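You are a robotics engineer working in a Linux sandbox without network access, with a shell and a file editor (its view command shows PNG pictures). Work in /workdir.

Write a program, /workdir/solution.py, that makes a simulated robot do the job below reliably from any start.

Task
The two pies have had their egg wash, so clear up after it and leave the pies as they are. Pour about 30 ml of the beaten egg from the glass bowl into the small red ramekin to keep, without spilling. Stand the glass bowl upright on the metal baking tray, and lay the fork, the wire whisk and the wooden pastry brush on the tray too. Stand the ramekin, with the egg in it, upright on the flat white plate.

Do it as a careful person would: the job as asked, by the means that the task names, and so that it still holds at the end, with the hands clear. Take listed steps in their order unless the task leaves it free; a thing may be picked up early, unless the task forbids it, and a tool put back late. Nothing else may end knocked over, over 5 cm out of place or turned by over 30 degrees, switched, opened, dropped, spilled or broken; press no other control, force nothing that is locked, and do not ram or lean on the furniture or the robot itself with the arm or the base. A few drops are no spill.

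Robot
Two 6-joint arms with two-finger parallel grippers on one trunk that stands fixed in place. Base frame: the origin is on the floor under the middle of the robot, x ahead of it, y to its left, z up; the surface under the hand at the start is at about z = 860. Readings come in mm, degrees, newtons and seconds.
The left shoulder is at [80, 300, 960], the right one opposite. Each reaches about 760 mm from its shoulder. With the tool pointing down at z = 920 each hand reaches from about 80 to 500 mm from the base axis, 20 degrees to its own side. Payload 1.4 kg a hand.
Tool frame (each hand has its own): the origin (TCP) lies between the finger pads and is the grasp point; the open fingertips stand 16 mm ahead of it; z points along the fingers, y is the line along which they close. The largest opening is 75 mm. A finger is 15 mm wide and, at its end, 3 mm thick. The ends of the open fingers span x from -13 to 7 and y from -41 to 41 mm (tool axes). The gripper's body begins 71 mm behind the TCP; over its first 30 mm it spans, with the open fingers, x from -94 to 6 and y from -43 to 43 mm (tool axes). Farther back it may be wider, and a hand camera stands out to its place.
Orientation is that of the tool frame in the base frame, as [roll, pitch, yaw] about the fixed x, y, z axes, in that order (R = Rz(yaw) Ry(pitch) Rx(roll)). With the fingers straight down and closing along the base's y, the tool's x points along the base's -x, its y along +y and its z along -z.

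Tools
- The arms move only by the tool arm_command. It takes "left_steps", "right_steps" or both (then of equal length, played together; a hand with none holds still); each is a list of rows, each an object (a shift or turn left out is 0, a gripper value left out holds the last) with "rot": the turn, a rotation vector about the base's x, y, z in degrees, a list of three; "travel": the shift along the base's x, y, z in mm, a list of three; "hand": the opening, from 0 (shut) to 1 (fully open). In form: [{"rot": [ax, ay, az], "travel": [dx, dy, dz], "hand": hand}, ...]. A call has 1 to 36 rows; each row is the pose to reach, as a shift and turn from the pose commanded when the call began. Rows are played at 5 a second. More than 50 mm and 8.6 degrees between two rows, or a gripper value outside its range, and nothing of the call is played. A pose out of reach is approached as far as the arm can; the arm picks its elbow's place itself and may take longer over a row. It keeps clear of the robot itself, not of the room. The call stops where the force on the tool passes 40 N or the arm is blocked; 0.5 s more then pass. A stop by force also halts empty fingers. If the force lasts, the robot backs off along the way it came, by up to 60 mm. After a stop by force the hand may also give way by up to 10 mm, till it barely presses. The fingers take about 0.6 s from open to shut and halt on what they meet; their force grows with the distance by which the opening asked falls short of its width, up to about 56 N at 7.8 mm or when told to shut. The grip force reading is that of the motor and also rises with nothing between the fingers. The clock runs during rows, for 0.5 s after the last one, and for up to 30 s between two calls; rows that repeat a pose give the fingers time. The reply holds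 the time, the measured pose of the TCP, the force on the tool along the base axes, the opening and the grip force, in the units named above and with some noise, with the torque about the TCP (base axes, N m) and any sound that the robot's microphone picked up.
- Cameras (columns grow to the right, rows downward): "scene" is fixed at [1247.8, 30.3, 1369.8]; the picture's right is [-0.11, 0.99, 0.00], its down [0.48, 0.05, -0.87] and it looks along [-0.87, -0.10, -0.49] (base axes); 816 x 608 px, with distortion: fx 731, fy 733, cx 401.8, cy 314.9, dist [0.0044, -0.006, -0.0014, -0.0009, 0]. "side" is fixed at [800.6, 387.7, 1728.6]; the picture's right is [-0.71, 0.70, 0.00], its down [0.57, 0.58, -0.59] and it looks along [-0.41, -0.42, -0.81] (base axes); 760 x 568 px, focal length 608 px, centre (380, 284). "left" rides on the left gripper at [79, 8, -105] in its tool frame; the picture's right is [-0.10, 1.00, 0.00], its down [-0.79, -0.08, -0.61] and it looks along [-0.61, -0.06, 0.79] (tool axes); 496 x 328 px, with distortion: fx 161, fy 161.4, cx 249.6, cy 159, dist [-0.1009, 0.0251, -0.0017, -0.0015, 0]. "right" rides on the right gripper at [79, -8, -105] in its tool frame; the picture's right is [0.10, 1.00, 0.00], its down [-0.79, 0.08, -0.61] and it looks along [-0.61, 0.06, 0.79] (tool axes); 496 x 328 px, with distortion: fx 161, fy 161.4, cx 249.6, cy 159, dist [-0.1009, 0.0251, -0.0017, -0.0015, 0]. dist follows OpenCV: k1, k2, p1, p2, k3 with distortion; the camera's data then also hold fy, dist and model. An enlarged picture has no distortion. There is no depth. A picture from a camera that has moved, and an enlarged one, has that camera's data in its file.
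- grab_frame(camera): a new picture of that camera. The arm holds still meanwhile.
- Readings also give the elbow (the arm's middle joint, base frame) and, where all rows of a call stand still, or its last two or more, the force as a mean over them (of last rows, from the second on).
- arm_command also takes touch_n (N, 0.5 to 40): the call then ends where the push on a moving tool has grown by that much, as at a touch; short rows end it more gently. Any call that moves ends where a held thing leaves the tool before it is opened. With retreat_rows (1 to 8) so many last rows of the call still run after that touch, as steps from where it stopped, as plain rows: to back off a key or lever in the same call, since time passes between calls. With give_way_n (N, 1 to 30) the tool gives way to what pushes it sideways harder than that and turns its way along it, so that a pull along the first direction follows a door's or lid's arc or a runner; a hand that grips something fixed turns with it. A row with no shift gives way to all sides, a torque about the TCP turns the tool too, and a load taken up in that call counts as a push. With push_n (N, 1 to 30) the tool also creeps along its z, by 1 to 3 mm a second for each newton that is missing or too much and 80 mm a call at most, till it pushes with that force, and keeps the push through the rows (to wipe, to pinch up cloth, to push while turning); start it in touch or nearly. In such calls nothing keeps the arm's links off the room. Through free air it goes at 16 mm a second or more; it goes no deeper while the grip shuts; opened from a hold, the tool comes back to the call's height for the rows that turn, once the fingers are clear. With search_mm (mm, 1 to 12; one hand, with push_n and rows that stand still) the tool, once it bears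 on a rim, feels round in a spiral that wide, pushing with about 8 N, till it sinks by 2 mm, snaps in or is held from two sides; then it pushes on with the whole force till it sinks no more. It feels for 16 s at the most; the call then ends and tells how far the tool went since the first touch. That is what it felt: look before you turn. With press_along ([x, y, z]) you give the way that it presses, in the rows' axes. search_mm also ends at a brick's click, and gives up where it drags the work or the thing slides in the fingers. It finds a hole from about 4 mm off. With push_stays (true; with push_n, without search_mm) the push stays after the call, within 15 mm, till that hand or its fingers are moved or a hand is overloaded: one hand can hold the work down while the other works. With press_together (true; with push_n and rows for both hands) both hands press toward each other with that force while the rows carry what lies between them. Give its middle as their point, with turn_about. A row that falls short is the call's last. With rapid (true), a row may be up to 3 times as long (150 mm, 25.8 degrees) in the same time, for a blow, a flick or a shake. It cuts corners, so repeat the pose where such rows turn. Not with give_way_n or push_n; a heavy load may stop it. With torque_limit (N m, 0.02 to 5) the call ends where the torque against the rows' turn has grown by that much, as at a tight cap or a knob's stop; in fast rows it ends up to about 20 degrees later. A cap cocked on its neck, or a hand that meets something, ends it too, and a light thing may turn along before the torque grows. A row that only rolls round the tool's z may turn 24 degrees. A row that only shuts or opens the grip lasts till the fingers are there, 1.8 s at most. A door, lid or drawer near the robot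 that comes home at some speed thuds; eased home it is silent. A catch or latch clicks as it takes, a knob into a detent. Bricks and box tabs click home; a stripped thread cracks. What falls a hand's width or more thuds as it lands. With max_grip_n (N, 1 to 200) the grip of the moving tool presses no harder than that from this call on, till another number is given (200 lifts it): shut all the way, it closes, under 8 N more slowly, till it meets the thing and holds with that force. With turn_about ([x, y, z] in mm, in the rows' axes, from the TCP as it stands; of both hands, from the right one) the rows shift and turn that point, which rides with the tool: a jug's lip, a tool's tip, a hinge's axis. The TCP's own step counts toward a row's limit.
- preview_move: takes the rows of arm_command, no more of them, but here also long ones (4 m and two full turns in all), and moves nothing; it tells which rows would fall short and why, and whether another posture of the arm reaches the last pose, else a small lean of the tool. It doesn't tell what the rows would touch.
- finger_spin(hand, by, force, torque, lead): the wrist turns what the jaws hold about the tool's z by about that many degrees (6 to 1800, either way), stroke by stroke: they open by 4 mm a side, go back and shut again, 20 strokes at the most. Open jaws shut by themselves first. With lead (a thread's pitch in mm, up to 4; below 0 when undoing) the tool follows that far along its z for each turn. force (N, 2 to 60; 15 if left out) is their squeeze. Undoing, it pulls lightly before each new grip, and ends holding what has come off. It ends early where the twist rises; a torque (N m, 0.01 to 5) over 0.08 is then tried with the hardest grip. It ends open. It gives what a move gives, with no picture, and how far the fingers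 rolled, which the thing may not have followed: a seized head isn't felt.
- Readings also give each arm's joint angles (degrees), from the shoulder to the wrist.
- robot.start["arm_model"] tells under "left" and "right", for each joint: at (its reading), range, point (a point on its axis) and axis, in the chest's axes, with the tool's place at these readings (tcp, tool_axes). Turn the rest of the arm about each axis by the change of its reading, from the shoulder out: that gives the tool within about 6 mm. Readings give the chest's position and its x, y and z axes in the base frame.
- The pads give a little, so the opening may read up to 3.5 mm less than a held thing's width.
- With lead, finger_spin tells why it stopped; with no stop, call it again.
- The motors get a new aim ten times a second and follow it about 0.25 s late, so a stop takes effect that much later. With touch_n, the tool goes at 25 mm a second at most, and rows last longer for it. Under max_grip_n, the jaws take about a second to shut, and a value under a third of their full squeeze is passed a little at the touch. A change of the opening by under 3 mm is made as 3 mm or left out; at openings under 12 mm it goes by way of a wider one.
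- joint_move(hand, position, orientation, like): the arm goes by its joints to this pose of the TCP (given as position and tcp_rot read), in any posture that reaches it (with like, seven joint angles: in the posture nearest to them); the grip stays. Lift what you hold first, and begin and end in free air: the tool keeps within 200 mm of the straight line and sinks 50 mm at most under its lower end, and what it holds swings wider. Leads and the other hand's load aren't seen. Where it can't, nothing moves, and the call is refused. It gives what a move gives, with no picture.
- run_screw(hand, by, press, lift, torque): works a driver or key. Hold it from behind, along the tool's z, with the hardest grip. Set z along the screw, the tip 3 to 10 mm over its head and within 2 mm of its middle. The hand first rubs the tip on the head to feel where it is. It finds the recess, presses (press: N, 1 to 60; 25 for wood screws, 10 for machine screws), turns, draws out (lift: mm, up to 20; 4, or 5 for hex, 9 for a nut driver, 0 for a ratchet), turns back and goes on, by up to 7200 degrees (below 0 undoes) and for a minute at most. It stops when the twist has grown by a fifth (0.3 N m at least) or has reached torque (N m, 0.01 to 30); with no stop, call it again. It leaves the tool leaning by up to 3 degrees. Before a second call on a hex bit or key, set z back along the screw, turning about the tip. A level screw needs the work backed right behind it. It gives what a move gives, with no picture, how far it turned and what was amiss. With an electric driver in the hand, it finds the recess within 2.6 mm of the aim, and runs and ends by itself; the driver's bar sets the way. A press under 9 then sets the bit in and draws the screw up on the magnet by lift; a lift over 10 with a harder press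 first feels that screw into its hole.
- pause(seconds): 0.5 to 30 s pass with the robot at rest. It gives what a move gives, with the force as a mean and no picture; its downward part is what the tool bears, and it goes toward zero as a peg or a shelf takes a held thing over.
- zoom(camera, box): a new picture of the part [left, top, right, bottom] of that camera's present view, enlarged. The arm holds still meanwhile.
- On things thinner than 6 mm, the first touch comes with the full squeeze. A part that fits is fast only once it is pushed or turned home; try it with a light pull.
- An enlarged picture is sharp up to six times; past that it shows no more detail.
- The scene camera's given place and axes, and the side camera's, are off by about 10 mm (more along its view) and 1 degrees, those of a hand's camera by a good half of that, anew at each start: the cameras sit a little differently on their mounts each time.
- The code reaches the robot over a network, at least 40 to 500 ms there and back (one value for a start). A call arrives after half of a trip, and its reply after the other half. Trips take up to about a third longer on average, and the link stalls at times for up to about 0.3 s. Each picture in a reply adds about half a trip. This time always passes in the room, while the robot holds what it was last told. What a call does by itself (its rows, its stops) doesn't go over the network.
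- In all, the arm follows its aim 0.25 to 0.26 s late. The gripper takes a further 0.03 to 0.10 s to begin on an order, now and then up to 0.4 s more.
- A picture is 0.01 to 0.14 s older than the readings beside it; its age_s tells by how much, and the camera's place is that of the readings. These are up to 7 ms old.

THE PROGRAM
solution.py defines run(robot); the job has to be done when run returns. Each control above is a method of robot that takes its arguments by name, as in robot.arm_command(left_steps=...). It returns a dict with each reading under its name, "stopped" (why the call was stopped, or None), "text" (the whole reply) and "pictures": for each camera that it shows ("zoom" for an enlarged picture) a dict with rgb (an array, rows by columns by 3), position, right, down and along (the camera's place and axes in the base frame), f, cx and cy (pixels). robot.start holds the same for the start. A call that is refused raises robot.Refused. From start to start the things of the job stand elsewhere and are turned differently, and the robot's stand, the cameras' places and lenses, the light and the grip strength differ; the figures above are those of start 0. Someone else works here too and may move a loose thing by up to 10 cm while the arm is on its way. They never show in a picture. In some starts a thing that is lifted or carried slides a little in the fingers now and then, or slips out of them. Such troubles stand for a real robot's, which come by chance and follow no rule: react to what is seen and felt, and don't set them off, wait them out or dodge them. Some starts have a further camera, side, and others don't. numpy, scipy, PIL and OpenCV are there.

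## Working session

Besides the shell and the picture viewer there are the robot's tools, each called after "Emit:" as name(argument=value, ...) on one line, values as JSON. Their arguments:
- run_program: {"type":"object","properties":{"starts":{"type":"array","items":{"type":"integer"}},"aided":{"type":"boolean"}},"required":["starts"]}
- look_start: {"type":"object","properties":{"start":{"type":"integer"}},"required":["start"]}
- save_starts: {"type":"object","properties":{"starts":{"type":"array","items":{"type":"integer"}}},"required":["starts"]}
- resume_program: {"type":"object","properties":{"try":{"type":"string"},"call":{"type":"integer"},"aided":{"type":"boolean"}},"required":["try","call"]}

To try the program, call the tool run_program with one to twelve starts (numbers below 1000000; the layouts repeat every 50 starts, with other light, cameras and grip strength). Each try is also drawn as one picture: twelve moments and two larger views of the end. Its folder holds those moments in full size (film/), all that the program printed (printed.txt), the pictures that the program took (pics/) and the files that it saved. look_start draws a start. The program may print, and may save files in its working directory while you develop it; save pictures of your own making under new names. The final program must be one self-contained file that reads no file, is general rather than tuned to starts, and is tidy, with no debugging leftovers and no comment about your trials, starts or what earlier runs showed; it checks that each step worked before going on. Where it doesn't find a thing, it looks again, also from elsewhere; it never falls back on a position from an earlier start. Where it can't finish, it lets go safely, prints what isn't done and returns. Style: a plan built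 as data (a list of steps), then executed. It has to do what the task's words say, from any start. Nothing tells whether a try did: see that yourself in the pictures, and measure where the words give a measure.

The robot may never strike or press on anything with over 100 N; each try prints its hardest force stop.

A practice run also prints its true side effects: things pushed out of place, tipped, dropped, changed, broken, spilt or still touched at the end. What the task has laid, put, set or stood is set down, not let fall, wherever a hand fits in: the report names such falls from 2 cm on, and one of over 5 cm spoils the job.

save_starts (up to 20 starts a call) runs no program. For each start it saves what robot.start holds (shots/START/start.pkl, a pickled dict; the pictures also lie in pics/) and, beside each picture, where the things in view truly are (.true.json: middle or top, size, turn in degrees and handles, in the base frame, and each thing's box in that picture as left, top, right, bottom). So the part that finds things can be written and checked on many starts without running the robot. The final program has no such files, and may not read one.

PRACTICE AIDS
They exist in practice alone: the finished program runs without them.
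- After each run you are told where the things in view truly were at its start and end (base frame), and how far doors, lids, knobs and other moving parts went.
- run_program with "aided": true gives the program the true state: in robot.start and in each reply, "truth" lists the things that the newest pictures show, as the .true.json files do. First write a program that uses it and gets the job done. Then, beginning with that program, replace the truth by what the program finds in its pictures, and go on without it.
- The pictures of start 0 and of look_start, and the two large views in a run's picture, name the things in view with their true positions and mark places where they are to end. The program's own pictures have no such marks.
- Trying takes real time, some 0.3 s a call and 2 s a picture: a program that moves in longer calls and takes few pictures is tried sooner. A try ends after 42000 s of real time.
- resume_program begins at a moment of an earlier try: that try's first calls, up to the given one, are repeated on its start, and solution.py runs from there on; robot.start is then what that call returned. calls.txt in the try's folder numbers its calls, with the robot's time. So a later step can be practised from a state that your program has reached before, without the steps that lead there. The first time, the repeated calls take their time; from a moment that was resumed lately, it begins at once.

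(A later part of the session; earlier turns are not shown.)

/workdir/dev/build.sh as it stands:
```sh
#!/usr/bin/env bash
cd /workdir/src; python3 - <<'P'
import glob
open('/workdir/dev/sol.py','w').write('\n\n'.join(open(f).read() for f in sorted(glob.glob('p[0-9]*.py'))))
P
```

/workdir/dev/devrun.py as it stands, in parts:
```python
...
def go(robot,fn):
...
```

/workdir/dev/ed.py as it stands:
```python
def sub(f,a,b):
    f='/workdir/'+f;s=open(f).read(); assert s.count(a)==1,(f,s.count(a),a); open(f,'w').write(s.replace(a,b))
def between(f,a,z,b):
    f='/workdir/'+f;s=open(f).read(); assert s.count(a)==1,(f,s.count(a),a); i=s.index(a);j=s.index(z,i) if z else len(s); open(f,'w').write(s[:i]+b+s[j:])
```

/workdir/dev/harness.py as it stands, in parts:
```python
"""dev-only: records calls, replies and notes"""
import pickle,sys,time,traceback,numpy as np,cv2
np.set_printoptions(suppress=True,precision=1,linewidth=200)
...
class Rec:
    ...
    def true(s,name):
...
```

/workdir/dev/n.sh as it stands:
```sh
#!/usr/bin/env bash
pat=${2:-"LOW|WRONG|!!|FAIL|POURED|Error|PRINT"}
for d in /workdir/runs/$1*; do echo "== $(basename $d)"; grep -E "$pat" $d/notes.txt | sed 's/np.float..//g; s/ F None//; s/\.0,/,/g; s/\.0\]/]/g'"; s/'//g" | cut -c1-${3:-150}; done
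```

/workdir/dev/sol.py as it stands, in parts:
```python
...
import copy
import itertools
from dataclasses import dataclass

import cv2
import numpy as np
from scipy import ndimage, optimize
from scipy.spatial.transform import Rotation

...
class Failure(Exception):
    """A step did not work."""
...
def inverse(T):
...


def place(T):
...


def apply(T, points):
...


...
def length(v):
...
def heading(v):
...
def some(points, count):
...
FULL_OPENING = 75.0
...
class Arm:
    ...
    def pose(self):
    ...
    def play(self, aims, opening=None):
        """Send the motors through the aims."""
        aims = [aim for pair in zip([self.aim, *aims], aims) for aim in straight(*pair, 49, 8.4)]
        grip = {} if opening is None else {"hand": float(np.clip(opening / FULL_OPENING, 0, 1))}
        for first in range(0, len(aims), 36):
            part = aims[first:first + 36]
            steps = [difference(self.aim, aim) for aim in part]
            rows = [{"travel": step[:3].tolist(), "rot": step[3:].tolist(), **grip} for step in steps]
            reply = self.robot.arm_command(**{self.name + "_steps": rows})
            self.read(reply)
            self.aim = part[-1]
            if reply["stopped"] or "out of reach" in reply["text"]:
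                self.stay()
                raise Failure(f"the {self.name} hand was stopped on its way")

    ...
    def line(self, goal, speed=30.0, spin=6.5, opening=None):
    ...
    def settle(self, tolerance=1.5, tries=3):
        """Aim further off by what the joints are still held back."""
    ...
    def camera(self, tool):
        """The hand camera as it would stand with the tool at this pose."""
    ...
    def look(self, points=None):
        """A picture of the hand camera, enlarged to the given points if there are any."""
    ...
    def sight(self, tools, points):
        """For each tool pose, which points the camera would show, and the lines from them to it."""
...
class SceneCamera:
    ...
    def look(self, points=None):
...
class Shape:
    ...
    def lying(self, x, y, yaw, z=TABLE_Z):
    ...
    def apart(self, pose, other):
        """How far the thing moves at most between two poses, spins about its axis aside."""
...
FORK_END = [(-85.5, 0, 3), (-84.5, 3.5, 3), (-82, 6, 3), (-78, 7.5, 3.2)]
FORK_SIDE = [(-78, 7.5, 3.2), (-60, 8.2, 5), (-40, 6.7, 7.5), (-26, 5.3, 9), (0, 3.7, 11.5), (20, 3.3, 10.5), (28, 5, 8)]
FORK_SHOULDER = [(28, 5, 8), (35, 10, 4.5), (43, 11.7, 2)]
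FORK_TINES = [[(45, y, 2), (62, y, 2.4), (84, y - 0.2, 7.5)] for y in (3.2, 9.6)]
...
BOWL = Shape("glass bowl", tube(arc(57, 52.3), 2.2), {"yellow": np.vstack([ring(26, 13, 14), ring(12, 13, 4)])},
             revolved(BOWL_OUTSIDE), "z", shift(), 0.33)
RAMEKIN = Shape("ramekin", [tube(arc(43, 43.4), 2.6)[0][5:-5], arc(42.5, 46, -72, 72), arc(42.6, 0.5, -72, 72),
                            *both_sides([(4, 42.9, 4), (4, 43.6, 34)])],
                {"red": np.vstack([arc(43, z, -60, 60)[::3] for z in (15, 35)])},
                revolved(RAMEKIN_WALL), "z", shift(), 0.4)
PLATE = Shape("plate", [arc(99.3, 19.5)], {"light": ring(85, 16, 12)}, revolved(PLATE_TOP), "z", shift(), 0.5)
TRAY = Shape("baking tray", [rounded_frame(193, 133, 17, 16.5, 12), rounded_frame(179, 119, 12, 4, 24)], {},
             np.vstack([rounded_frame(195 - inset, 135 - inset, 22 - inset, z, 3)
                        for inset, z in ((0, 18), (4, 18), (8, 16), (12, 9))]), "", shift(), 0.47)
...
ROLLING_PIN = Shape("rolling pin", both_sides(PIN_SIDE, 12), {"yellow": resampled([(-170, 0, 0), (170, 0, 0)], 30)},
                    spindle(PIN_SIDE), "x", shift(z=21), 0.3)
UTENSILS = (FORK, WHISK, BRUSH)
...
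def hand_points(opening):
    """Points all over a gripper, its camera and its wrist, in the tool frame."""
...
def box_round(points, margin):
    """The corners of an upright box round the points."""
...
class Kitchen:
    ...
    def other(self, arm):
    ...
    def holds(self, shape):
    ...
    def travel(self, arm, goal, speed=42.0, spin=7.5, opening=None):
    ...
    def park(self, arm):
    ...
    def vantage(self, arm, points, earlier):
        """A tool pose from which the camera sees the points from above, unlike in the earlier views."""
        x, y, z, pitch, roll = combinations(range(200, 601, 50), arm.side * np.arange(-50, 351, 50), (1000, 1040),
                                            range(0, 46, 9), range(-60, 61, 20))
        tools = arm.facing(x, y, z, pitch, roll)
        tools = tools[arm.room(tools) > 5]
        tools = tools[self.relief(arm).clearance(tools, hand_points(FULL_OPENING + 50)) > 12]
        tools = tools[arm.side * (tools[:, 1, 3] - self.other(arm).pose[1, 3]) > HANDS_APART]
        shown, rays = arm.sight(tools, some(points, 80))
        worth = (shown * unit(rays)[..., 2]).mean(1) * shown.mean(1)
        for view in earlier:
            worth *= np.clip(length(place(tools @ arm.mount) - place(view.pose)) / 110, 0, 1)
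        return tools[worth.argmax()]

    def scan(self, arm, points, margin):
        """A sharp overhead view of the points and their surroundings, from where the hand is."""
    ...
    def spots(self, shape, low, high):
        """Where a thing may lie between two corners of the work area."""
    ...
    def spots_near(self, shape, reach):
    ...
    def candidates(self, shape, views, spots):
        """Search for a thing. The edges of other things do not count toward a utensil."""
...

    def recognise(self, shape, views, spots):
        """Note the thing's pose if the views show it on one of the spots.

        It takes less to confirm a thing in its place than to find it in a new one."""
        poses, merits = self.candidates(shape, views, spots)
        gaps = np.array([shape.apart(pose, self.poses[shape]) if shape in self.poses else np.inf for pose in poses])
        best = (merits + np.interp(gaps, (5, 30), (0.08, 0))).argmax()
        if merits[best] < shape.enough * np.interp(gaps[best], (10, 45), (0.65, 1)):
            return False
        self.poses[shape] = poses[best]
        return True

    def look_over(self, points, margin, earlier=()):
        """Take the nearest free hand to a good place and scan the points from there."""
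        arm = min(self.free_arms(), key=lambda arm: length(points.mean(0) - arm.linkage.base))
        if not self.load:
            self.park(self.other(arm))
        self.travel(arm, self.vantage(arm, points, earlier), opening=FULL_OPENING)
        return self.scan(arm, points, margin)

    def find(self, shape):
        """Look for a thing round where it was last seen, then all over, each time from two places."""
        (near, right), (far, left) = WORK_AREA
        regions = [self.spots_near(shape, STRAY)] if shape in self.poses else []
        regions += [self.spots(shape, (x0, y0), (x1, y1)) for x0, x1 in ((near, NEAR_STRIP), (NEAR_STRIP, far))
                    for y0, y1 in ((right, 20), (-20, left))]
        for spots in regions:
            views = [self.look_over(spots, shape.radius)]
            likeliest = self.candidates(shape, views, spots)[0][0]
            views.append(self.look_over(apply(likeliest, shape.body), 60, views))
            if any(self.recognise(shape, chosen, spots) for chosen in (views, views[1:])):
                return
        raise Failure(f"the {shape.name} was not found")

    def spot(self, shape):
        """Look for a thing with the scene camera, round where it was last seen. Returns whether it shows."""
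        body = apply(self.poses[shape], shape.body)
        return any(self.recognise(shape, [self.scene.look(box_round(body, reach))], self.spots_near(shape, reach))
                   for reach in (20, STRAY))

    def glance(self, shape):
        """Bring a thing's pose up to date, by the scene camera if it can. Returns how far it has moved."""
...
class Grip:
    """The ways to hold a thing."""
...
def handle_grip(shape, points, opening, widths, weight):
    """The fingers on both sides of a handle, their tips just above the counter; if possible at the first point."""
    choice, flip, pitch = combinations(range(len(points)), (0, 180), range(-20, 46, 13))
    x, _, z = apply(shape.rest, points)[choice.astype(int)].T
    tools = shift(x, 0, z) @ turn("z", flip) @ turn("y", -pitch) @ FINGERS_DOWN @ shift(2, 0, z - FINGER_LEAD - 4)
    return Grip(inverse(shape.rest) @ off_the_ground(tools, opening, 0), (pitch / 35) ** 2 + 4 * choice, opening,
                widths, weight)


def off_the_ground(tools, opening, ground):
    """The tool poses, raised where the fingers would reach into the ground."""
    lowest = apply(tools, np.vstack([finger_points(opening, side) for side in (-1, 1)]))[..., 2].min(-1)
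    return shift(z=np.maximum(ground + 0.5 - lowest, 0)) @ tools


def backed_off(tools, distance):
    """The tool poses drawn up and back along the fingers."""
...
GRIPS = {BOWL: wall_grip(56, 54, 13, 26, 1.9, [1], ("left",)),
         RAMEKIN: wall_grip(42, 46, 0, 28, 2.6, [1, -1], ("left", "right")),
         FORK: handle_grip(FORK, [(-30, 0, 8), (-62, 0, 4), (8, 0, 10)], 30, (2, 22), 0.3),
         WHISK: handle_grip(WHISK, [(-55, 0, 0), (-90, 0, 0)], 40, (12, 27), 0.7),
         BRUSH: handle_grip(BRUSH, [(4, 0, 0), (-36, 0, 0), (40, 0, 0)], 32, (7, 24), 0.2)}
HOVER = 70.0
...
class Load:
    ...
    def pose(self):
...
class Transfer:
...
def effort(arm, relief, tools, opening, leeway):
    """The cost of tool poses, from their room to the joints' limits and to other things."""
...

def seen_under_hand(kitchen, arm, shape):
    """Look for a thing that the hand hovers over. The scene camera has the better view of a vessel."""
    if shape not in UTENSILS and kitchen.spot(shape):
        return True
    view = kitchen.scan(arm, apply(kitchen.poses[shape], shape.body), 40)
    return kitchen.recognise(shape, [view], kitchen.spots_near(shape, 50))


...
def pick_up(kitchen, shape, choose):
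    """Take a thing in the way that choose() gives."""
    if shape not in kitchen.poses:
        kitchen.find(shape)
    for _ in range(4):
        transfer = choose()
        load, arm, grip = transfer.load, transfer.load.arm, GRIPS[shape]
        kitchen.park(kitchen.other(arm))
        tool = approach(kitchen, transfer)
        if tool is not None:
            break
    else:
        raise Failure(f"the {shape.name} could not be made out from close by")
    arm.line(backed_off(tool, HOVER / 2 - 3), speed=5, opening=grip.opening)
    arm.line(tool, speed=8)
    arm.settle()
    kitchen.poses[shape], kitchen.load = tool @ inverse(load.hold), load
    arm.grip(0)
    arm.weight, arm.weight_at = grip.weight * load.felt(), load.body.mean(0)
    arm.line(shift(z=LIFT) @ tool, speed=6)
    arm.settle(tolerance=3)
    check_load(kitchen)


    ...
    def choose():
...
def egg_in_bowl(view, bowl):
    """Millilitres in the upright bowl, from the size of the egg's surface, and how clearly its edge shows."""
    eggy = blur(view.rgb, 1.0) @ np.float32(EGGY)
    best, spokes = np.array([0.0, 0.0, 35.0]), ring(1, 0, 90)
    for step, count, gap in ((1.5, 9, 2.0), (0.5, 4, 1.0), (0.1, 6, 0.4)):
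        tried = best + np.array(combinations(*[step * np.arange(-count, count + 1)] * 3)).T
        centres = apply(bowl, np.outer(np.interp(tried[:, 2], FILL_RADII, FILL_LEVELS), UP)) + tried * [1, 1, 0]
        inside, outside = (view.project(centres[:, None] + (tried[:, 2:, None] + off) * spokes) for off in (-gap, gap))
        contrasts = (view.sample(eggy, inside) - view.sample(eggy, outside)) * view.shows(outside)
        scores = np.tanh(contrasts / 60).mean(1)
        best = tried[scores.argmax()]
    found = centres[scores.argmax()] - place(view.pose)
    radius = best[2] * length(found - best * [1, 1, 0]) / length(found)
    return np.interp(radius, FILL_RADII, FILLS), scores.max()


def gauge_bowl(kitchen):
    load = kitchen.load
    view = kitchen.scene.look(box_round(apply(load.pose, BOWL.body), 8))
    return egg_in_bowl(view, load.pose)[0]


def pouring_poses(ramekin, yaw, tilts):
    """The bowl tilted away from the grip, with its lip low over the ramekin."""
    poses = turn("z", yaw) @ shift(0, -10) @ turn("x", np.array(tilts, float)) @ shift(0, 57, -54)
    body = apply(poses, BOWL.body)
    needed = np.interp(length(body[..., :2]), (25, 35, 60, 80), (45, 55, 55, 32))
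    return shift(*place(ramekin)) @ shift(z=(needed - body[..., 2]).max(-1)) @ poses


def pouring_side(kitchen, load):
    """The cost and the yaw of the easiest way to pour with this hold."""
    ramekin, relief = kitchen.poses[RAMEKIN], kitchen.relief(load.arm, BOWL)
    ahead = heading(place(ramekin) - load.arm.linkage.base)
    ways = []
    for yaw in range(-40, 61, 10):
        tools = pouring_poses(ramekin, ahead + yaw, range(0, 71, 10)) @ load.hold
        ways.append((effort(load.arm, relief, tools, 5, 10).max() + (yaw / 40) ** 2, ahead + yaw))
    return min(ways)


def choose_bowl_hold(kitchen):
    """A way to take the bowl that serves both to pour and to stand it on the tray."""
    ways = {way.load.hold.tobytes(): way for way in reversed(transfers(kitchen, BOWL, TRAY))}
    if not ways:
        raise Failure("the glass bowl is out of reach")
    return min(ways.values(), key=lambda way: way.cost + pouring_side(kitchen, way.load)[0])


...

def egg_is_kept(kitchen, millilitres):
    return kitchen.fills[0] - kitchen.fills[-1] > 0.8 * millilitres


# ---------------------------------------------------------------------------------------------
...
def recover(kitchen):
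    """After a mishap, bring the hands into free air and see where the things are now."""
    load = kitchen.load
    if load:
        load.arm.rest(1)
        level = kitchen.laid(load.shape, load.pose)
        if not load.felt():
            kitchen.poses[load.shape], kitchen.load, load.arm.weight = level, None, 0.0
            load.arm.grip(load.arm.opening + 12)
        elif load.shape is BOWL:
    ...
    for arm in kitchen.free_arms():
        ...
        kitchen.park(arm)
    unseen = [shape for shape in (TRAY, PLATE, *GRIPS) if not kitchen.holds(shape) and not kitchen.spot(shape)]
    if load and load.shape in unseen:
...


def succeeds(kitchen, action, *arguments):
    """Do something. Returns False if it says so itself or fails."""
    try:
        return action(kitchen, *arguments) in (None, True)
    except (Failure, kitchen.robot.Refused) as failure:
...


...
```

```bash
cd /workdir && cat > /tmp/e.py <<'E'
import sys; sys.path.insert(0,'/workdir/dev')
from ed import *
f='src/p1_base.py'
sub(f,'import itertools\n','import itertools\nimport re\n')
sub(f,'from scipy import ndimage, optimize\n','')
f='src/p2_arm.py'
sub(f,'''            if reply["stopped"] or "out of reach" in reply["text"]:''','''            if reply["stopped"] or any(int(mm) > 2 for mm in re.findall(r"short by (\\d+)", reply["text"])):''')
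f='src/p5_kitchen.py'
between(f,'    def recognise(','    def look_over','''    def recognise(self, shape, views, spots):
        """Note the thing's pose if the views show it on one of the spots. Returns how clearly they do, or 0.

        It takes a clarity of 1 to find a thing in a new place, and less to confirm it in its old one."""
        poses, merits = self.candidates(shape, views, spots)
        gaps = np.array([shape.apart(pose, self.poses[shape]) if shape in self.poses else np.inf for pose in poses])
        best = (merits + np.interp(gaps, (5, 30), (0.08, 0))).argmax()
        clarity = merits[best] / shape.enough
        if clarity < np.interp(gaps[best], (10, 45), (0.65, 1)):
            return 0
        self.poses[shape] = poses[best]
        return clarity

''')
sub(f,'''        shown, rays = arm.sight(tools, some(points, 80))
''','''        if not len(tools):
            raise Failure(f"the {arm.name} hand has no room to look round")
        shown, rays = arm.sight(tools, some(points, 80))
''')
f='src/p6_plan.py'
between(f,'    return Grip(inverse(shape.rest) @ off_the_ground','\n\n\ndef off_the_ground','''    holds, costs = inverse(shape.rest) @ off_the_ground(tools, opening, 0), (pitch / 35) ** 2 + 4 * choice
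    hand = hand_points(opening)
    bulk = apply(holds, hand[hand[:, 2] < -60])
    clear = length(bulk[:, :, None] - some(shape.body, 400)).min((1, 2)) > 14
    return Grip(holds[clear], costs[clear], opening, widths, weight)''')
f='src/p7_steps.py'
sub(f,'np.float32(EGGY)','np.float32([0, 3, -2.6])')
between(f,'def seen_under_hand','    arm.line(backed_off(tool, HOVER / 2 - 3)','''def look_under_hand(kitchen, arm, shape):
    """How clearly a thing shows that the hand hovers over. The scene camera has the better view of a vessel."""
    if shape not in UTENSILS and kitchen.spot(shape):
        return 1
    view = kitchen.scan(arm, apply(kitchen.poses[shape], shape.body), 40)
    return kitchen.recognise(shape, [view], kitchen.spots_near(shape, 50))


def approach(kitchen, transfer, certain):
    """Bring the open hand close over a thing, looking at it twice on the way down.

    Returns the tool pose that takes it; or None if it shows elsewhere or, unless its place is certain, not at all."""
    shape, arm = transfer.load.shape, transfer.load.arm
    tool = transfer.start @ transfer.load.hold
    kitchen.travel(arm, backed_off(tool, HOVER), opening=FULL_OPENING)
    for distance, leeway in ((HOVER, 15), (HOVER / 2, 22 if shape in UTENSILS else 8)):
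        arm.line(backed_off(tool, distance), speed=12)
        expected, clarity = kitchen.poses[shape], look_under_hand(kitchen, arm, shape)
        there, faint = clarity > 0 and shape.apart(kitchen.poses[shape], expected) < leeway, clarity < 0.85
        if faint:
            kitchen.poses[shape], there = expected, there or certain
        if not there:
            arm.line(backed_off(tool, HOVER), speed=12)
            if faint:
                kitchen.find(shape)
            return None
        if distance == HOVER:
            tool = kitchen.poses[shape] @ inverse(expected) @ tool
    return tool


def pick_up(kitchen, shape, choose):
    """Take a thing in the way that choose() gives."""
    certain = False
    for _ in range(4):
        transfer = choose()
        load, arm, grip = transfer.load, transfer.load.arm, GRIPS[shape]
        kitchen.park(kitchen.other(arm))
        tool = approach(kitchen, transfer, certain)
        if tool is not None:
            break
        certain = shape.apart(kitchen.poses[shape], transfer.start) < 12
    else:
        raise Failure(f"the {shape.name} could not be made out from close by")
''')
sub(f,'''    arm.line(tool, speed=8)
    arm.settle()
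''','''    arm.line(tool, speed=8)
    if arm.pose[2, 3] > tool[2, 3] + 8:
        raise Failure(f"something keeps the hand from the {shape.name}")
    arm.settle()
''')
between(f,'def gauge_bowl','def pouring_poses','''def gauge_bowl(kitchen):
    load = kitchen.load
    view = kitchen.scene.look(box_round(apply(load.pose, BOWL.body), 8))
    fill, clarity = egg_in_bowl(view, load.pose)
    if clarity < 0.2:
        raise Failure("the egg in the bowl cannot be made out")
    return fill


''')
between(f,'def pouring_side','def choose_bowl_hold','''def pouring_side(kitchen, load):
    """The cost and the yaw of the easiest way to pour with this hold, with the egg in sight of the scene camera."""
    ramekin, relief = kitchen.poses[RAMEKIN], kitchen.relief(load.arm, BOWL)
    ahead = heading(place(ramekin) - load.arm.linkage.base)
    to_camera = heading(place(kitchen.scene.lens.pose) - place(ramekin))
    ways = []
    for yaw in ahead + np.arange(-40, 61, 10):
        tools = pouring_poses(ramekin, yaw, range(0, 71, 10)) @ load.hold
        hiding = max(to_camera - yaw - 35, 0)
        ways.append((effort(load.arm, relief, tools, 5, 10).max() + ((yaw - ahead) / 40) ** 2 + hiding / 10, yaw))
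    return min(ways)


''')
between(f,'def egg_is_kept','\n\n\n# ----','''def egg_is_kept(kitchen, millilitres):
    """Whether the ramekin still stands and the bowl has given up the egg."""
    kitchen.glance(RAMEKIN)
    return kitchen.fills[0] - kitchen.fills[-1] > 0.8 * millilitres''')
between(f,'    unseen = [shape','\n\n\ndef succeeds','''    for shape in (TRAY, PLATE, *GRIPS):
        if not kitchen.holds(shape):
            kitchen.spot(shape)
    if load and not kitchen.load:
        kitchen.find(load.shape)''')
sub(f,'''            return True
        succeeds(kitchen, recover)
    return False''','''            return True
        if not succeeds(kitchen, recover):
            succeeds(kitchen, recover)
    return False''')
E
python3 /tmp/e.py; bash dev/build.sh; sed -i 's/^import pickle,sys,time,traceback,numpy as np,cv2/import pickle,sys,time,traceback,numpy as np,cv2\nfrom scipy import ndimage,optimize/' dev/harness.py
cd dev; python3 -c "
from sol import *
for s in UTENSILS:
    g=GRIPS[s];print(s.name,len(g.holds),[(int(h[0,3]),int(np.degrees(np.arcsin(h[0,2]))),int(np.sign(h[0,0]))) for h in g.holds[:12]])
"; awk 'length>120{print FILENAME": "FNR}' sol.py
```

```text
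fork 35 [(-27, -19, -1), (-30, -6, -1), (-33, 6, -1), (-35, 19, -1), (-38, 32, -1), (-39, 45, -1), (-32, 19, 1), (-29, 6, 1), (-26, -6, 1), (-24, -19, 1), (-21, -32, 1), (-20, -45, 1)]
whisk 19 [(-56, -10, -1), (-57, 2, -1), (-58, 15, -1), (-58, 28, -1), (-59, 41, -1), (-54, 16, 1), (-53, 3, 1), (-52, -9, 1), (-51, -22, 1), (-89, -23, -1), (-90, -10, -1), (-92, 2, -1)]
pastry brush 36 [(6, -21, -1), (3, -8, -1), (1, 4, -1), (-1, 17, -1), (-3, 30, -1), (-5, 43, -1), (2, 18, 1), (4, 5, 1), (7, -7, 1), (9, -20, 1), (11, -33, 1), (13, -46, 1)]
sol.py: 765
```

```bash
cd /workdir && cat > /tmp/e.py <<'E'
import sys; sys.path.insert(0,'/workdir/dev')
from ed import *
f='src/p5_kitchen.py'
between(f,'        for spots in regions:','    def spot(self','''        glimpses = []
        for spots in regions:
            views = [self.look_over(spots, shape.radius)]
            likeliest = self.candidates(shape, views, spots)[0][0]
            views.append(self.look_over(apply(likeliest, shape.body), 60, views))
            if any(self.recognise(shape, chosen, spots) for chosen in (views, views[1:])):
                return
            glimpses += zip(*self.candidates(shape, views, spots))
        pose, merit = max(glimpses, key=lambda glimpse: glimpse[1])
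        if merit < 0.8 * shape.enough:
            raise Failure(f"the {shape.name} was not found")
        self.poses[shape] = pose

''')
sub('src/p4_find.py','''FORK_SIDE = [(-78, 7.5, 3.2), (-60, 8.2, 5), (-40, 6.7, 7.5), (-26, 5.3, 9), (0, 3.7, 11.5), (20, 3.3, 10.5), (28, 5, 8)]''','''FORK_SIDE = [(-78, 7.5, 3.2), (-60, 8.2, 5), (-40, 6.7, 7.5), (-26, 5.3, 9), (0, 3.7, 11.5), (20, 3.3, 10.5),
             (28, 5, 8)]''')
E
python3 /tmp/e.py; bash dev/build.sh; grep -h "rolling" runs/01[6-9]*/notes.txt | cut -c1-110; cd dev; python3 - <<'E'
import json,glob
from sol import *
out=[]
for s in range(50):
    T={}
    for f in glob.glob(f'/workdir/shots/{s}/pics/*.true.json'):
        d=json.load(open(f))
        for t in (d if isinstance(d,list) else d.get('things',d)): T[t['name']]=t
    if 'rolling pin' in T and 'glass bowl' in T:
        p=T['rolling pin'];b=apply(ROLLING_PIN.lying(*p['centre'][:2],p['yaw']),ROLLING_PIN.body)
        out.append((round(length((b-T['glass bowl']['centre'])[:,:2]).min()-57),s))
print(sorted(out)[:12],p)
E
```

```text
[64] search rolling pin 3 scene 5952 [0.64, 0.64, 0.57]  [632.  323.4 881. ] 165 err 9  8s
[64] search rolling pin 3 scene 5952 [0.37, 0.37, 0.34]  [612.1 333.8 881. ] 166 err 3  13s
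[64] search rolling pin 3 scene 5952 [0.56, 0.56, 0.55]  [632.8 326.7 881. ] -15 err 14  9s
[20] search rolling pin 3 scene 5952 [0.47, 0.47, 0.47]  [737.5 314.8 881. ] 165 err 71 WRONG 4s
[64] search rolling pin 3 scene 5952 [0.6, 0.6, 0.6]  [645.7 287.  881. ] 166 err 18 WRONG 12s
[20] search rolling pin 3 scene 5952 [0.44, 0.44, 0.41]  [726.  223.4 881. ] -15 err 10  4s
[64] search rolling pin 3 scene 5952 [0.48, 0.48, 0.46]  [631.5 330.6 881. ] -15 err 8  14s
[64] search rolling pin 3 scene 5952 [0.45, 0.45, 0.45]  [616.5 327.8 881. ] 165 err 6  11s
[64] search rolling pin 3 scene 5952 [0.45, 0.45, 0.44]  [619.7 324.4 881. ] -15 err 15  8s
[64] search rolling pin 3 scene 5952 [0.5, 0.5, 0.46]  [614.9 329.5 881. ] 166 err 4  6s
[64] search rolling pin 3 scene 5952 [0.47, 0.47, 0.45]  [612.2 332.6 881. ] 165 err 2  8s
[64] search rolling pin 3 scene 5952 [0.53, 0.53, 0.51]  [730.1 308.9 881. ] -15 err 75 WRONG 7s
[64] search rolling pin 3 scene 5952 [0.51, 0.51, 0.5]  [601.3 330.2 881. ] -15 err 2  8s
[20] search rolling pin 3 scene 5952 [0.47, 0.47, 0.45]  [737.5 314.8 881. ] -15 err 71 WRONG 4s
[64] search rolling pin 3 scene 5952 [0.3, 0.3, 0.29]  [645.4 334.8 881. ] 165 err 11  7s
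[20] search rolling pin 3 scene 5952 [0.44, 0.44, 0.41]  [725.3 223.5 881. ] 165 err 10  3s
[20] search rolling pin 3 scene 5952 [0.47, 0.47, 0.45]  [737.5 314.8 881. ] -15 err 72 WRONG 3s
[20] search rolling pin 3 scene 5952 [0.45, 0.45, 0.44]  [601.2 329.8 881. ] -15 err 8  7s
[20] search rolling pin 3 scene 5952 [0.46, 0.46, 0.45]  [622.7 330.  881. ] -15 err 9  7s
[20] search rolling pin 3 scene 5952 [0.51, 0.51, 0.47]  [734.2 307.9 881. ] 165 err 79 WRONG 6s
[64] search rolling pin 3 scene 5952 [0.33, 0.33, 0.32]  [476.8 440.2 881. ] -180 err 177 WRONG 3s
[20] search rolling pin 3 scene 5952 [0.45, 0.45, 0.43]  [613.9 328.5 881. ] -15 err 3  5s
[(46, 4), (54, 40), (56, 47), (58, 41), (60, 2), (60, 9), (80, 0), (80, 1), (80, 3), (80, 5), (80, 6), (80, 8)] {'name': 'rolling pin', 'centre': [609.0, 330.0, 881.0], 'size': [360.0, 42.0, 42.0], 'yaw': -15.0, 'tilt': 8, 'foot_top_z': [857.0, 904.0]}
```

```bash
cd /workdir && cat > solution.py <<'E'
import sys; sys.path.insert(0,'/workdir/dev')
import devrun, exp_all as m
def run(robot): devrun.go(robot,m.main)
E
```

```text
(no output)
```

Emit:
run_program(starts=[25,44,28,26,40,43,24,18], aided=true)

```text
start 25: the program ran to its end; ended at 376 s after 253 calls; force stops 0; side effects: none; picture: runs/020_start25/film.png
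truly, at the start (base frame, mm): glass bowl middle [421.0, 217.0, 887.0], turned 90.0 degrees; ramekin middle [542.0, 132.0, 883.0], turned -2.0 degrees; baking sheet top [580.0, -150.0, 864.0], turned 90.0 degrees; fork middle [306.0, -101.0, 866.0], turned -91.0 degrees; whisk middle [368.0, -189.0, 887.0], turned 89.0 degrees; pastry brush middle [321.0, 101.0, 869.0], turned -87.0 degrees; side plate middle [700.0, 160.0, 870.0], turned 90.0 degrees; flour bag middle [577.0, -421.0, 946.0], turned 134.0 degrees; baking tray middle [580.0, -150.0, 869.0], turned 90.0 degrees; dough ball middle [538.0, -533.0, 884.0]; rolling pin middle [609.0, 330.0, 881.0], turned -15.0 degrees; pastry trimmings middle [662.0, -506.0, 876.0]; meat pie middle [820.0, -270.0, 881.0], turned 90.0 degrees
truly, at the end (base frame, mm): glass bowl middle [526.0, -39.0, 891.0], turned 16.0 degrees; ramekin middle [694.0, 164.0, 889.0], turned 62.0 degrees; baking sheet top [580.0, -150.0, 864.0], turned 90.0 degrees; fork middle [497.0, -203.0, 870.0], turned -89.0 degrees; whisk middle [597.0, -104.0, 891.0], turned 59.0 degrees; pastry brush middle [613.0, -231.0, 873.0], turned -135.0 degrees; side plate middle [700.0, 160.0, 870.0], turned 90.0 degrees; flour bag middle [577.0, -421.0, 946.0], turned 134.0 degrees

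start 44: the program ran to its end; ended at 471 s after 259 calls; force stops 0; side effects: none; picture: runs/020_start44/film.png
truly, at the start (base frame, mm): glass bowl middle [471.0, 217.0, 887.0], turned 90.0 degrees; ramekin middle [580.0, 120.0, 883.0], turned 90.0 degrees; baking sheet top [630.0, -150.0, 864.0], turned 90.0 degrees; fork middle [370.0, -135.0, 866.0], turned 90.0 degrees; whisk middle [441.0, -113.0, 887.0], turned -89.0 degrees; pastry brush middle [371.0, 101.0, 869.0], turned -87.0 degrees; side plate middle [750.0, 160.0, 870.0], turned 90.0 degrees; flour bag middle [627.0, -421.0, 946.0], turned 134.0 degrees; baking tray middle [630.0, -150.0, 869.0], turned 90.0 degrees; dough ball middle [588.0, -533.0, 884.0]; rolling pin middle [659.0, 330.0, 881.0], turned -15.0 degrees; pastry trimmings middle [712.0, -506.0, 876.0]
truly, at the end (base frame, mm): glass bowl middle [579.0, -53.0, 891.0], turned 74.0 degrees; ramekin middle [742.0, 164.0, 889.0], turned 142.0 degrees; baking sheet top [630.0, -150.0, 864.0], turned 90.0 degrees; fork middle [616.0, -219.0, 870.0], turned -91.0 degrees; whisk middle [680.0, -172.0, 889.0], turned 89.0 degrees; pastry brush middle [562.0, -218.0, 873.0], turned 90.0 degrees; side plate middle [750.0, 160.0, 870.0], turned 90.0 degrees

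start 28: the program ran to its end; ended at 398 s after 236 calls; force stops 0; side effects: none; picture: runs/020_start28/film.png
truly, at the start (base frame, mm): glass bowl middle [421.0, 217.0, 887.0], turned 90.0 degrees; ramekin middle [530.0, 120.0, 883.0], turned 90.0 degrees; baking sheet top [580.0, -150.0, 864.0], turned 90.0 degrees; fork middle [314.0, -121.0, 866.0], turned -98.0 degrees; whisk middle [390.0, -150.0, 887.0], turned 90.0 degrees; pastry brush middle [321.0, 101.0, 869.0], turned -87.0 degrees; side plate middle [700.0, 160.0, 870.0], turned 90.0 degrees; flour bag middle [577.0, -421.0, 946.0], turned 134.0 degrees; rolling pin middle [609.0, 330.0, 881.0], turned -15.0 degrees; baking tray middle [580.0, -150.0, 869.0], turned 90.0 degrees; dough ball middle [538.0, -533.0, 884.0]; pastry trimmings middle [662.0, -506.0, 876.0]; frying pan middle [671.0, 645.0, 903.0], turned 70.0 degrees
truly, at the end (base frame, mm): glass bowl middle [525.0, -36.0, 891.0], turned 60.0 degrees; ramekin middle [693.0, 157.0, 889.0], turned 97.0 degrees; baking sheet top [580.0, -150.0, 864.0], turned 90.0 degrees; fork middle [590.0, -212.0, 870.0], turned -150.0 degrees; whisk middle [577.0, -136.0, 891.0], turned 44.0 degrees; pastry brush middle [584.0, -287.0, 873.0], turned -180.0 degrees; side plate middle [700.0, 160.0, 870.0], turned 90.0 degrees; flour bag middle [577.0, -421.0, 946.0], turned 134.0 degrees
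truly, parts that move: hob power key slides from 0 (shut) to 2 (open) mm: -0 at the start, -0 to -0 on the way, -0 at the end

start 26: the program ran to its end; ended at 434 s after 283 calls; force stops 0; side effects: none; picture: runs/020_start26/film.png
truly, at the start (base frame, mm): glass bowl middle [421.0, 217.0, 887.0], turned 90.0 degrees; ramekin middle [530.0, 120.0, 883.0], turned 90.0 degrees; baking sheet top [580.0, -150.0, 864.0], turned 90.0 degrees; fork middle [320.0, -135.0, 866.0], turned 90.0 degrees; whisk middle [396.0, -129.0, 887.0], turned -90.0 degrees; pastry brush middle [321.0, 101.0, 869.0], turned -87.0 degrees; side plate middle [700.0, 160.0, 870.0], turned 90.0 degrees; flour bag middle [577.0, -421.0, 946.0], turned 134.0 degrees; rolling pin middle [609.0, 330.0, 881.0], turned -15.0 degrees; baking tray middle [580.0, -150.0, 869.0], turned 90.0 degrees; dough ball middle [538.0, -533.0, 884.0]; pastry trimmings middle [662.0, -506.0, 876.0]
truly, at the end (base frame, mm): glass bowl middle [525.0, -38.0, 891.0], turned 59.0 degrees; ramekin middle [682.0, 162.0, 889.0], turned 171.0 degrees; baking sheet top [580.0, -150.0, 864.0], turned 90.0 degrees; fork middle [565.0, -195.0, 870.0], turned -91.0 degrees; whisk middle [629.0, -139.0, 889.0], turned 89.0 degrees; pastry brush middle [512.0, -208.0, 873.0], turned -109.0 degrees; side plate middle [700.0, 160.0, 870.0], turned 90.0 degrees; flour bag middle [577.0, -421.0, 946.0], turned 134.0 degrees; dough ball middle [538.0, -533.0, 884.0]
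truly, parts that move: hob power key slides from 0 (shut) to 2 (open) mm: -0 at the start, -0 to -0 on the way, -0 at the end

start 40: the program ran to its end; ended at 411 s after 245 calls; force stops 0; side effects: none; picture: runs/020_start40/film.png
truly, at the start (base frame, mm): glass bowl middle [388.0, 259.0, 887.0], turned -31.0 degrees; ramekin middle [470.0, 74.0, 883.0], turned -16.0 degrees; baking sheet top [630.0, -200.0, 864.0], turned 90.0 degrees; fork middle [361.0, -166.0, 866.0], turned 81.0 degrees; whisk middle [439.0, -143.0, 887.0], turned -94.0 degrees; pastry brush middle [371.0, 51.0, 869.0], turned -87.0 degrees; side plate middle [750.0, 110.0, 870.0], turned 90.0 degrees; baking tray middle [630.0, -200.0, 869.0], turned 90.0 degrees; frying pan middle [721.0, 595.0, 903.0], turned 70.0 degrees; flour bag middle [627.0, -471.0, 946.0], turned 134.0 degrees; rolling pin middle [659.0, 280.0, 881.0], turned -15.0 degrees; dough ball middle [588.0, -583.0, 884.0]
truly, at the end (base frame, mm): glass bowl middle [575.0, -105.0, 891.0], turned -33.0 degrees; ramekin middle [724.0, 108.0, 889.0], turned -58.0 degrees; baking sheet top [630.0, -200.0, 864.0], turned 90.0 degrees; fork middle [571.0, -289.0, 870.0], turned -61.0 degrees; whisk middle [680.0, -233.0, 889.0], turned 88.0 degrees; pastry brush middle [638.0, -273.0, 873.0], turned 104.0 degrees; side plate middle [750.0, 110.0, 870.0], turned 90.0 degrees

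start 43: the program ran to its end; ended at 478 s after 261 calls; force stops 0; side effects: none; picture: runs/020_start43/film.png
truly, at the start (base frame, mm): glass bowl middle [471.0, 267.0, 887.0], turned 90.0 degrees; ramekin middle [580.0, 170.0, 883.0], turned 90.0 degrees; baking sheet top [630.0, -100.0, 864.0], turned 90.0 degrees; fork middle [366.0, -113.0, 866.0], turned 87.0 degrees; whisk middle [440.0, -100.0, 887.0], turned 90.0 degrees; pastry brush middle [371.0, 151.0, 869.0], turned -87.0 degrees; side plate middle [750.0, 210.0, 870.0], turned 90.0 degrees; flour bag middle [627.0, -371.0, 946.0], turned 134.0 degrees; dough ball middle [588.0, -483.0, 884.0]; baking tray middle [630.0, -100.0, 869.0], turned 90.0 degrees; pastry trimmings middle [712.0, -456.0, 876.0]; rolling pin middle [659.0, 380.0, 881.0], turned -15.0 degrees
truly, at the end (base frame, mm): glass bowl middle [575.0, -4.0, 891.0], turned 72.0 degrees; ramekin middle [739.0, 212.0, 889.0], turned 160.0 degrees; baking sheet top [630.0, -100.0, 864.0], turned 90.0 degrees; fork middle [632.0, -161.0, 870.0], turned 30.0 degrees; whisk middle [625.0, -81.0, 891.0], turned 44.0 degrees; pastry brush middle [615.0, -232.0, 873.0], turned -165.0 degrees; side plate middle [750.0, 210.0, 870.0], turned 90.0 degrees

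start 24: the program ran to its end; ended at 398 s after 227 calls; force stops 0; side effects: none; picture: runs/020_start24/film.png
truly, at the start (base frame, mm): glass bowl middle [471.0, 217.0, 887.0], turned 90.0 degrees; ramekin middle [580.0, 120.0, 883.0], turned 90.0 degrees; baking sheet top [630.0, -150.0, 864.0], turned 90.0 degrees; fork middle [382.0, -172.0, 866.0], turned 92.0 degrees; whisk middle [440.0, -150.0, 887.0], turned 90.0 degrees; pastry brush middle [371.0, 101.0, 869.0], turned -87.0 degrees; side plate middle [750.0, 160.0, 870.0], turned 90.0 degrees; flour bag middle [627.0, -421.0, 946.0], turned 134.0 degrees; baking tray middle [630.0, -150.0, 869.0], turned 90.0 degrees; dough ball middle [588.0, -533.0, 884.0]; rolling pin middle [659.0, 330.0, 881.0], turned -15.0 degrees; pastry trimmings middle [712.0, -506.0, 876.0]
truly, at the end (base frame, mm): glass bowl middle [566.0, -27.0, 891.0], turned 61.0 degrees; ramekin middle [728.0, 164.0, 889.0], turned 146.0 degrees; baking sheet top [630.0, -150.0, 864.0], turned 90.0 degrees; fork middle [641.0, -202.0, 870.0], turned 29.0 degrees; whisk middle [625.0, -125.0, 891.0], turned 43.0 degrees; pastry brush middle [628.0, -287.0, 873.0], turned 179.0 degrees; side plate middle [750.0, 160.0, 870.0], turned 90.0 degrees

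start 18: the program ran to its end; ended at 377 s after 207 calls; force stops 0; side effects: none; picture: runs/020_start18/film.png
truly, at the start (base frame, mm): glass bowl middle [471.0, 217.0, 887.0], turned 90.0 degrees; ramekin middle [580.0, 120.0, 883.0], turned 90.0 degrees; baking sheet top [630.0, -150.0, 864.0], turned 90.0 degrees; fork middle [352.0, -151.0, 866.0], turned 90.0 degrees; whisk middle [432.0, -97.0, 887.0], turned -90.0 degrees; pastry brush middle [371.0, 101.0, 869.0], turned -87.0 degrees; side plate middle [750.0, 160.0, 870.0], turned 90.0 degrees; flour bag middle [627.0, -421.0, 946.0], turned 134.0 degrees; baking tray middle [630.0, -150.0, 869.0], turned 90.0 degrees; dough ball middle [588.0, -533.0, 884.0]; rolling pin middle [659.0, 330.0, 881.0], turned -15.0 degrees; pastry trimmings middle [712.0, -506.0, 876.0]
truly, at the end (base frame, mm): glass bowl middle [572.0, -36.0, 891.0], turned 119.0 degrees; ramekin middle [739.0, 160.0, 889.0], turned 147.0 degrees; baking sheet top [630.0, -150.0, 864.0], turned 90.0 degrees; fork middle [614.0, -203.0, 870.0], turned -92.0 degrees; whisk middle [666.0, -172.0, 889.0], turned 89.0 degrees; pastry brush middle [566.0, -227.0, 873.0], turned 88.0 degrees; side plate middle [750.0, 160.0, 870.0], turned 90.0 degrees
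```

```bash
cd /workdir && bash dev/n.sh 020 "WRONG|!!|POURED|Error|PRINT|tip" | grep -v rolling
```

```text
== 020_start18
[57] tip -19 50.0 [48.3]
[69] tip -19 56.0 [48.3 30.9]
[146] search whisk 1 scene 64 [0.48, 0.47, 0.46]  [ 667.1 -187.5  883.6] 97 err 26 WRONG 0s
[203] search whisk 1 scene 64 [0.47, 0.45, 0.42] LOW [ 666.8 -186.6  883.6] 97 err 25 WRONG 1s
[207] POURED [48.3 30.9 17.4] 30.8
== 020_start24
[39] tip -19 49.6 [49.3]
[52] tip -19 54.8 [49.3 30.4]
[98] PRINT Trouble: the baking tray has been moved.
[168] PRINT Trouble: the baking tray has been moved.
[227] POURED [49.3 30.4 18.7] 30.6
== 020_start25
[37] tip 11 48.2 [52.7]
[47] tip 1 52.3 [52.7 32.4]
[57] tip 1 54.2 [52.7 32.4 27. ]
[253] POURED [52.7 32.4 27.  22.6] 30.1
== 020_start26
[64] search pastry brush 2 hand 11160 [0.66, 0.55, 0.47]  [412.2 437.2 868.6] 2 err 460 WRONG 8s
[82] tip -20 48.4 [52.1]
[95] tip -20 54.0 [52.1 35.6]
[179] search pastry brush 1 hand 380 [0.25, 0.19, 0.15] LOW [395.8 381.4 868.6] 1 err 400 WRONG 0s
[187] search pastry brush 1 hand 1472 [0.12, 0.11, 0.11] LOW [518.6 419.1 868.6] 1 err 494 WRONG 1s
[190] search pastry brush 2 hand 1472 [0.14, 0.13, 0.12] LOW [481.  418.1 868.6] 2 err 474 WRONG 1s
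[190] search pastry brush 1 hand 1472 [0.26, 0.25, 0.24] LOW [391.8 416.1 868.6] 3 err 434 WRONG 1s
[190] search pastry brush 2 hand 1472 [0.14, 0.13, 0.12] LOW [481.  418.1 868.6] 2 err 474 WRONG 1s
[204] search pastry brush 1 hand 5640 [0.54, 0.5, 0.46]  [280.8 -51.9 868.6] -93 err 167 WRONG 3s
[207] search pastry brush 2 hand 5640 [0.37, 0.35, 0.33] LOW [ 555.5 -209.2  872.6] -92 err 396 WRONG 3s
[207] search pastry brush 1 hand 5640 [0.25, 0.24, 0.24] LOW [356.6 -51.  868.6] 86 err 343 WRONG 2s
[207] search pastry brush 2 hand 5640 [0.37, 0.35, 0.33] LOW [ 555.5 -209.2  872.6] -92 err 396 WRONG 3s
[283] POURED [52.1 35.6 20.4] 31.7
== 020_start28
[82] tip -1 50.1 [48.]
[94] tip -1 55.8 [48. 30.]
[236] POURED [48. 30. 17.] 31.0
== 020_start40
[81] tip -29 46.5 [57.4]
[94] tip -29 51.1 [57.4 39.5]
[245] POURED [57.4 39.5 27. ] 30.5
== 020_start43
[85] tip -14 49.5 [49.5]
[97] tip -14 55.3 [49.5 32.3]
[134] search fork 1 hand 420 [0.39, 0.34, 0.33] LOW [ 399.7 -157.7  860. ] -95 err 198 WRONG 0s
[261] POURED [49.5 32.3 18.4] 31.1
== 020_start44
[102] tip 1 50.3 [47.5]
[114] tip 1 56.6 [47.5 30.5]
[259] POURED [47.5 30.5 16.4] 31.1
```

```bash
cd /workdir && cat dev/t_show.py dev/t_srch.py dev/bench.py; grep -E "baking" runs/020_start24/notes.txt | cut -c1-110;  grep -E "rolling|brush" runs/020_start26/notes.txt | head -3 | cut -c1-110
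```

```text
from bench import *
def show(f,W=560,H=330,rank=(0,),edges=True):
    s,k,sh,spots=setup(f);P,m=k.candidates(sh,s[3],spots);v=s[3][-1];out=[]
    for r in rank: out.append(tile(v,sh,P[r:],'/'.join(f.split('/')[-2:])[4:-4]+' %.2f'%m[r],W,H))
    if edges:
        e=Matcher(sh,[v],place(P[0]),.7).maps[0][0];w=copy.copy(v)
        w.rgb=cv2.cvtColor(np.dstack([(heading(e)%360)/2,np.full(e.shape[:2],200),255*length(e)**1.33]).astype(np.uint8),cv2.COLOR_HSV2RGB);out.append(tile(w,sh,P,'',W,H))
    return out
import sys,pickle; sys.path.insert(0,'/workdir/dev')
from sol import *
SH={s.name:s for s in (BOWL,RAMEKIN,PLATE,TRAY,FORK,WHISK,BRUSH,ROLLING_PIN)}
def tile(v,shape,P,txt,W=500,H=400,crop=True):
    im=np.clip(v.rgb,0,255).astype(np.uint8)[...,::-1].copy()
    im=(255*(im/255.)**.75).astype(np.uint8)
    im[v.clear==0]=im[v.clear==0]//2+np.array([60,0,0],np.uint8)
    px=v.project(apply(P[0],shape.body));lo,hi=px.min(0),px.max(0);c=(lo+hi)/2
    k=min(W/(hi[0]-lo[0]),H/(hi[1]-lo[1]))/1.25
    if not crop: c=v.size/2;k=min(W/v.size[0],H/v.size[1])
    M=np.array([[k,0,W/2-k*c[0]],[0,k,H/2-k*c[1]]]);im=cv2.warpAffine(cv2.GaussianBlur(im,(0,0),max(.3,.4/k)),M,(W,H))
    for T,col in list(zip(P,[(0,255,0),(0,0,255)]))[:1]:
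        a,b=shape.edge_ends(shape.toward(T,place(v.pose)),place(v.pose))
        for p in v.project((a+b)/2)*k+M[:,2]: cv2.circle(im,tuple(np.round(p).astype(int)),1,col,-1)
    cv2.putText(im,txt,(4,16),0,.5,(0,255,255),1);return im
def sheet(ims,n=4,f='/workdir/view/m.jpg'):
    ims=list(ims);n=min(n,len(ims))
    while len(ims)%n: ims.append(np.zeros_like(ims[0]))
    cv2.imwrite(f,np.vstack([np.hstack(ims[i:i+n]) for i in range(0,len(ims),n)]))
if __name__=='__main__':
    ims=[]
    for arg in sys.argv[1:]:
        run,calls=arg.split(':');calls=calls.split(',')
        for s in pickle.load(open('/workdir/runs/'+run+'/save.pkl','rb')):
            if s[0] in('search','held') and (str(s[1]) in calls or f'{s[1]}{s[2][:2]}' in calls):
                for v in s[3]: ims.append(tile(v,SH[s[2]],s[5],f'{run} {s[1]} {s[2]} {np.round(s[6],2)}'))
    sheet(ims)
"""offline benchmark of recognition on saved searches"""
import sys,glob,os,time; sys.path.insert(0,'/workdir/dev')
os.environ['OMP_NUM_THREADS']='1';os.environ['OPENBLAS_NUM_THREADS']='1'
from t_srch import *
import sol
cv2.setNumThreads(1)
np.set_printoptions(suppress=True,precision=2,linewidth=220)
def index(run):
    d='/workdir/cache/srch/'+run
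    if not os.path.exists(d):
        os.makedirs(d)
        for i,s in enumerate(pickle.load(open(f'/workdir/runs/{run}/save.pkl','rb'))):
            if s[0]=='search':
                size=(s[4][1]-s[4][0])[:2].max();kind=('global' if size>400 else ('scene' if s[3][0].pose[0,3]>900 else 'hand')+('' if size<150 else 'W'))
                pickle.dump(s,open(f'{d}/{s[2].split()[-1]}_{kind}_{s[1]}_{i}.pkl','wb'))
def files(runs,name,kind):
    out=[]
    for r in runs:
        for d in sorted(glob.glob(f'/workdir/runs/{r}*')):
            index(os.path.basename(d));out+=sorted(glob.glob(f'/workdir/cache/srch/{os.path.basename(d)}/{name}_{kind}_*'))
    return out
def setup(f,grow=0):
    s=pickle.load(open(f,'rb'));k=Kitchen.__new__(Kitchen);k.poses={SH[n]:p for n,p in s[8].items()};k.load=None
    sh=SH[s[2]];return s,k,sh,k.spots(sh,s[4][0,:2]-grow,s[4][1,:2]+1+grow)
GROW=[0]
def one(f):
    s,k,sh,spots=setup(f,GROW[0]);P,m=k.candidates(sh,s[3],spots);T=s[7] if s[7] is not None else s[5][0]
    e=np.array([sh.apart(T,p) if sh in UTENSILS else length(place(T)-place(p)) for p in P])
    return m[e<22].max(initial=0),m[e>=22].max(initial=0),m[e>=60].max(initial=0)
def bench(runs,name,kind,tag='',grow=0):
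    import multiprocessing as mp
    F=files(runs,name,kind);GROW[0]=grow;t=time.time()
    with mp.get_context('fork').Pool(2) as p: R=np.array(p.map(one,F,1))
    g=R[:,0]-R[:,1];o=np.argsort(R[:,0])
    print(f'{tag} {name} {kind} n={len(F)} true min',np.sort(R[:,0])[:3],'med %.2f'%np.median(R[:,0]),'false max',np.sort(R[:,1])[-2:],'far',np.sort(R[:,2])[-2:],'gap',np.sort(g)[:3],'/'.join(F[o[0]].split('/')[-2:])[:-4],'%.0fs'%(time.time()-t),flush=True)
    return F,R
def reshape(sh,**kw):
    for k,v in kw.items(): setattr(sh,k,v)
    sh.__post_init__()
[20] search baking tray 3 scene 5952 [0.51, 0.48, 0.44]  [ 622.4 -141.9  860. ] 90 err 11  4s
[67] search baking tray 1 scene 16 [0.55, 0.53]  [ 622.1 -142.2  860. ] 90 err 3  0s
[73] search baking tray 1 scene 16 [0.51, 0.51, 0.27]  [ 621.8 -150.   860. ] 90 err 6  0s
[80] search baking tray 1 scene 16 [0.52, 0.51, 0.3]  [ 621.9 -141.8  860. ] 90 err 3  0s
[83] search baking tray 1 scene 16 [0.53, 0.51, 0.26]  [ 621.7 -141.7  860. ] 90 err 3  0s
[97] search baking tray 1 scene 16 [0.47, 0.47, 0.24]  [ 621.9 -150.   860. ] -90 err 6  0s
[98] PRINT Trouble: the baking tray has been moved.
[101] search baking tray 1 scene 16 [0.47, 0.46, 0.38] LOW [ 621.7 -150.   860. ] -90 err 6  0s
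[107] search baking tray 1 scene 16 [0.47, 0.47, 0.27]  [ 621.8 -150.   860. ] -90 err 6  0s
[109] search baking tray 1 scene 16 [0.48, 0.47, 0.22]  [ 622.  -149.8  860. ] -90 err 6  0s
[116] search baking tray 1 scene 16 [0.51, 0.51, 0.27]  [ 622. -150.  860.] -90 err 6  0s
[120] search baking tray 1 scene 16 [0.51, 0.51, 0.25]  [ 621.9 -141.6  860. ] 90 err 3  0s
[140] search baking tray 1 scene 16 [0.47, 0.47, 0.46] LOW [ 621.7 -150.   860. ] 90 err 6  0s
[147] search baking tray 1 scene 16 [0.51, 0.51, 0.44]  [ 621.9 -141.6  860. ] 90 err 3  0s
[149] search baking tray 1 scene 16 [0.52, 0.5, 0.42]  [ 621.9 -141.8  860. ] 90 err 3  0s
[165] search baking tray 1 scene 16 [0.48, 0.48, 0.23]  [ 621.8 -150.1  860. ] 90 err 6  1s
[168] PRINT Trouble: the baking tray has been moved.
[171] search baking tray 1 scene 16 [0.48, 0.45, 0.36]  [ 621.8 -141.8  860. ] 90 err 3  0s
[177] search baking tray 1 scene 16 [0.47, 0.44, 0.25]  [ 621.8 -142.1  860. ] 90 err 3  1s
[181] search baking tray 1 scene 16 [0.46, 0.46, 0.25] LOW [ 621.8 -141.6  860. ] 90 err 3  0s
[188] search baking tray 1 scene 16 [0.5, 0.46, 0.26]  [ 622.  -141.6  860. ] 90 err 3  1s
[218] search baking tray 1 scene 16 [0.51, 0.49, 0.33]  [ 621.9 -141.6  860. ] 90 err 3  0s
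[220] search baking tray 1 scene 16 [0.5, 0.5, 0.33]  [ 621.9 -141.7  860. ] -90 err 3  0s
[222] search baking tray 1 scene 16 [0.5, 0.44, 0.25]  [ 621.8 -141.6  860. ] 90 err 3  0s
[224] search baking tray 1 scene 16 [0.48, 0.46, 0.46]  [ 621.8 -141.6  860. ] 90 err 3  1s
[64] search rolling pin 3 hand 5952 [0.27, 0.27, 0.25] LOW [608.6 334.6 881. ] 165 err 5  5s
[64] search pastry brush 2 hand 11160 [0.66, 0.55, 0.47]  [412.2 437.2 868.6] 2 err 460 WRONG 8s
[175] choose pastry brush left cost 8.8 lean 32/43 end [ 515.5 -204.3  872.6] -105 room 9 1s
```

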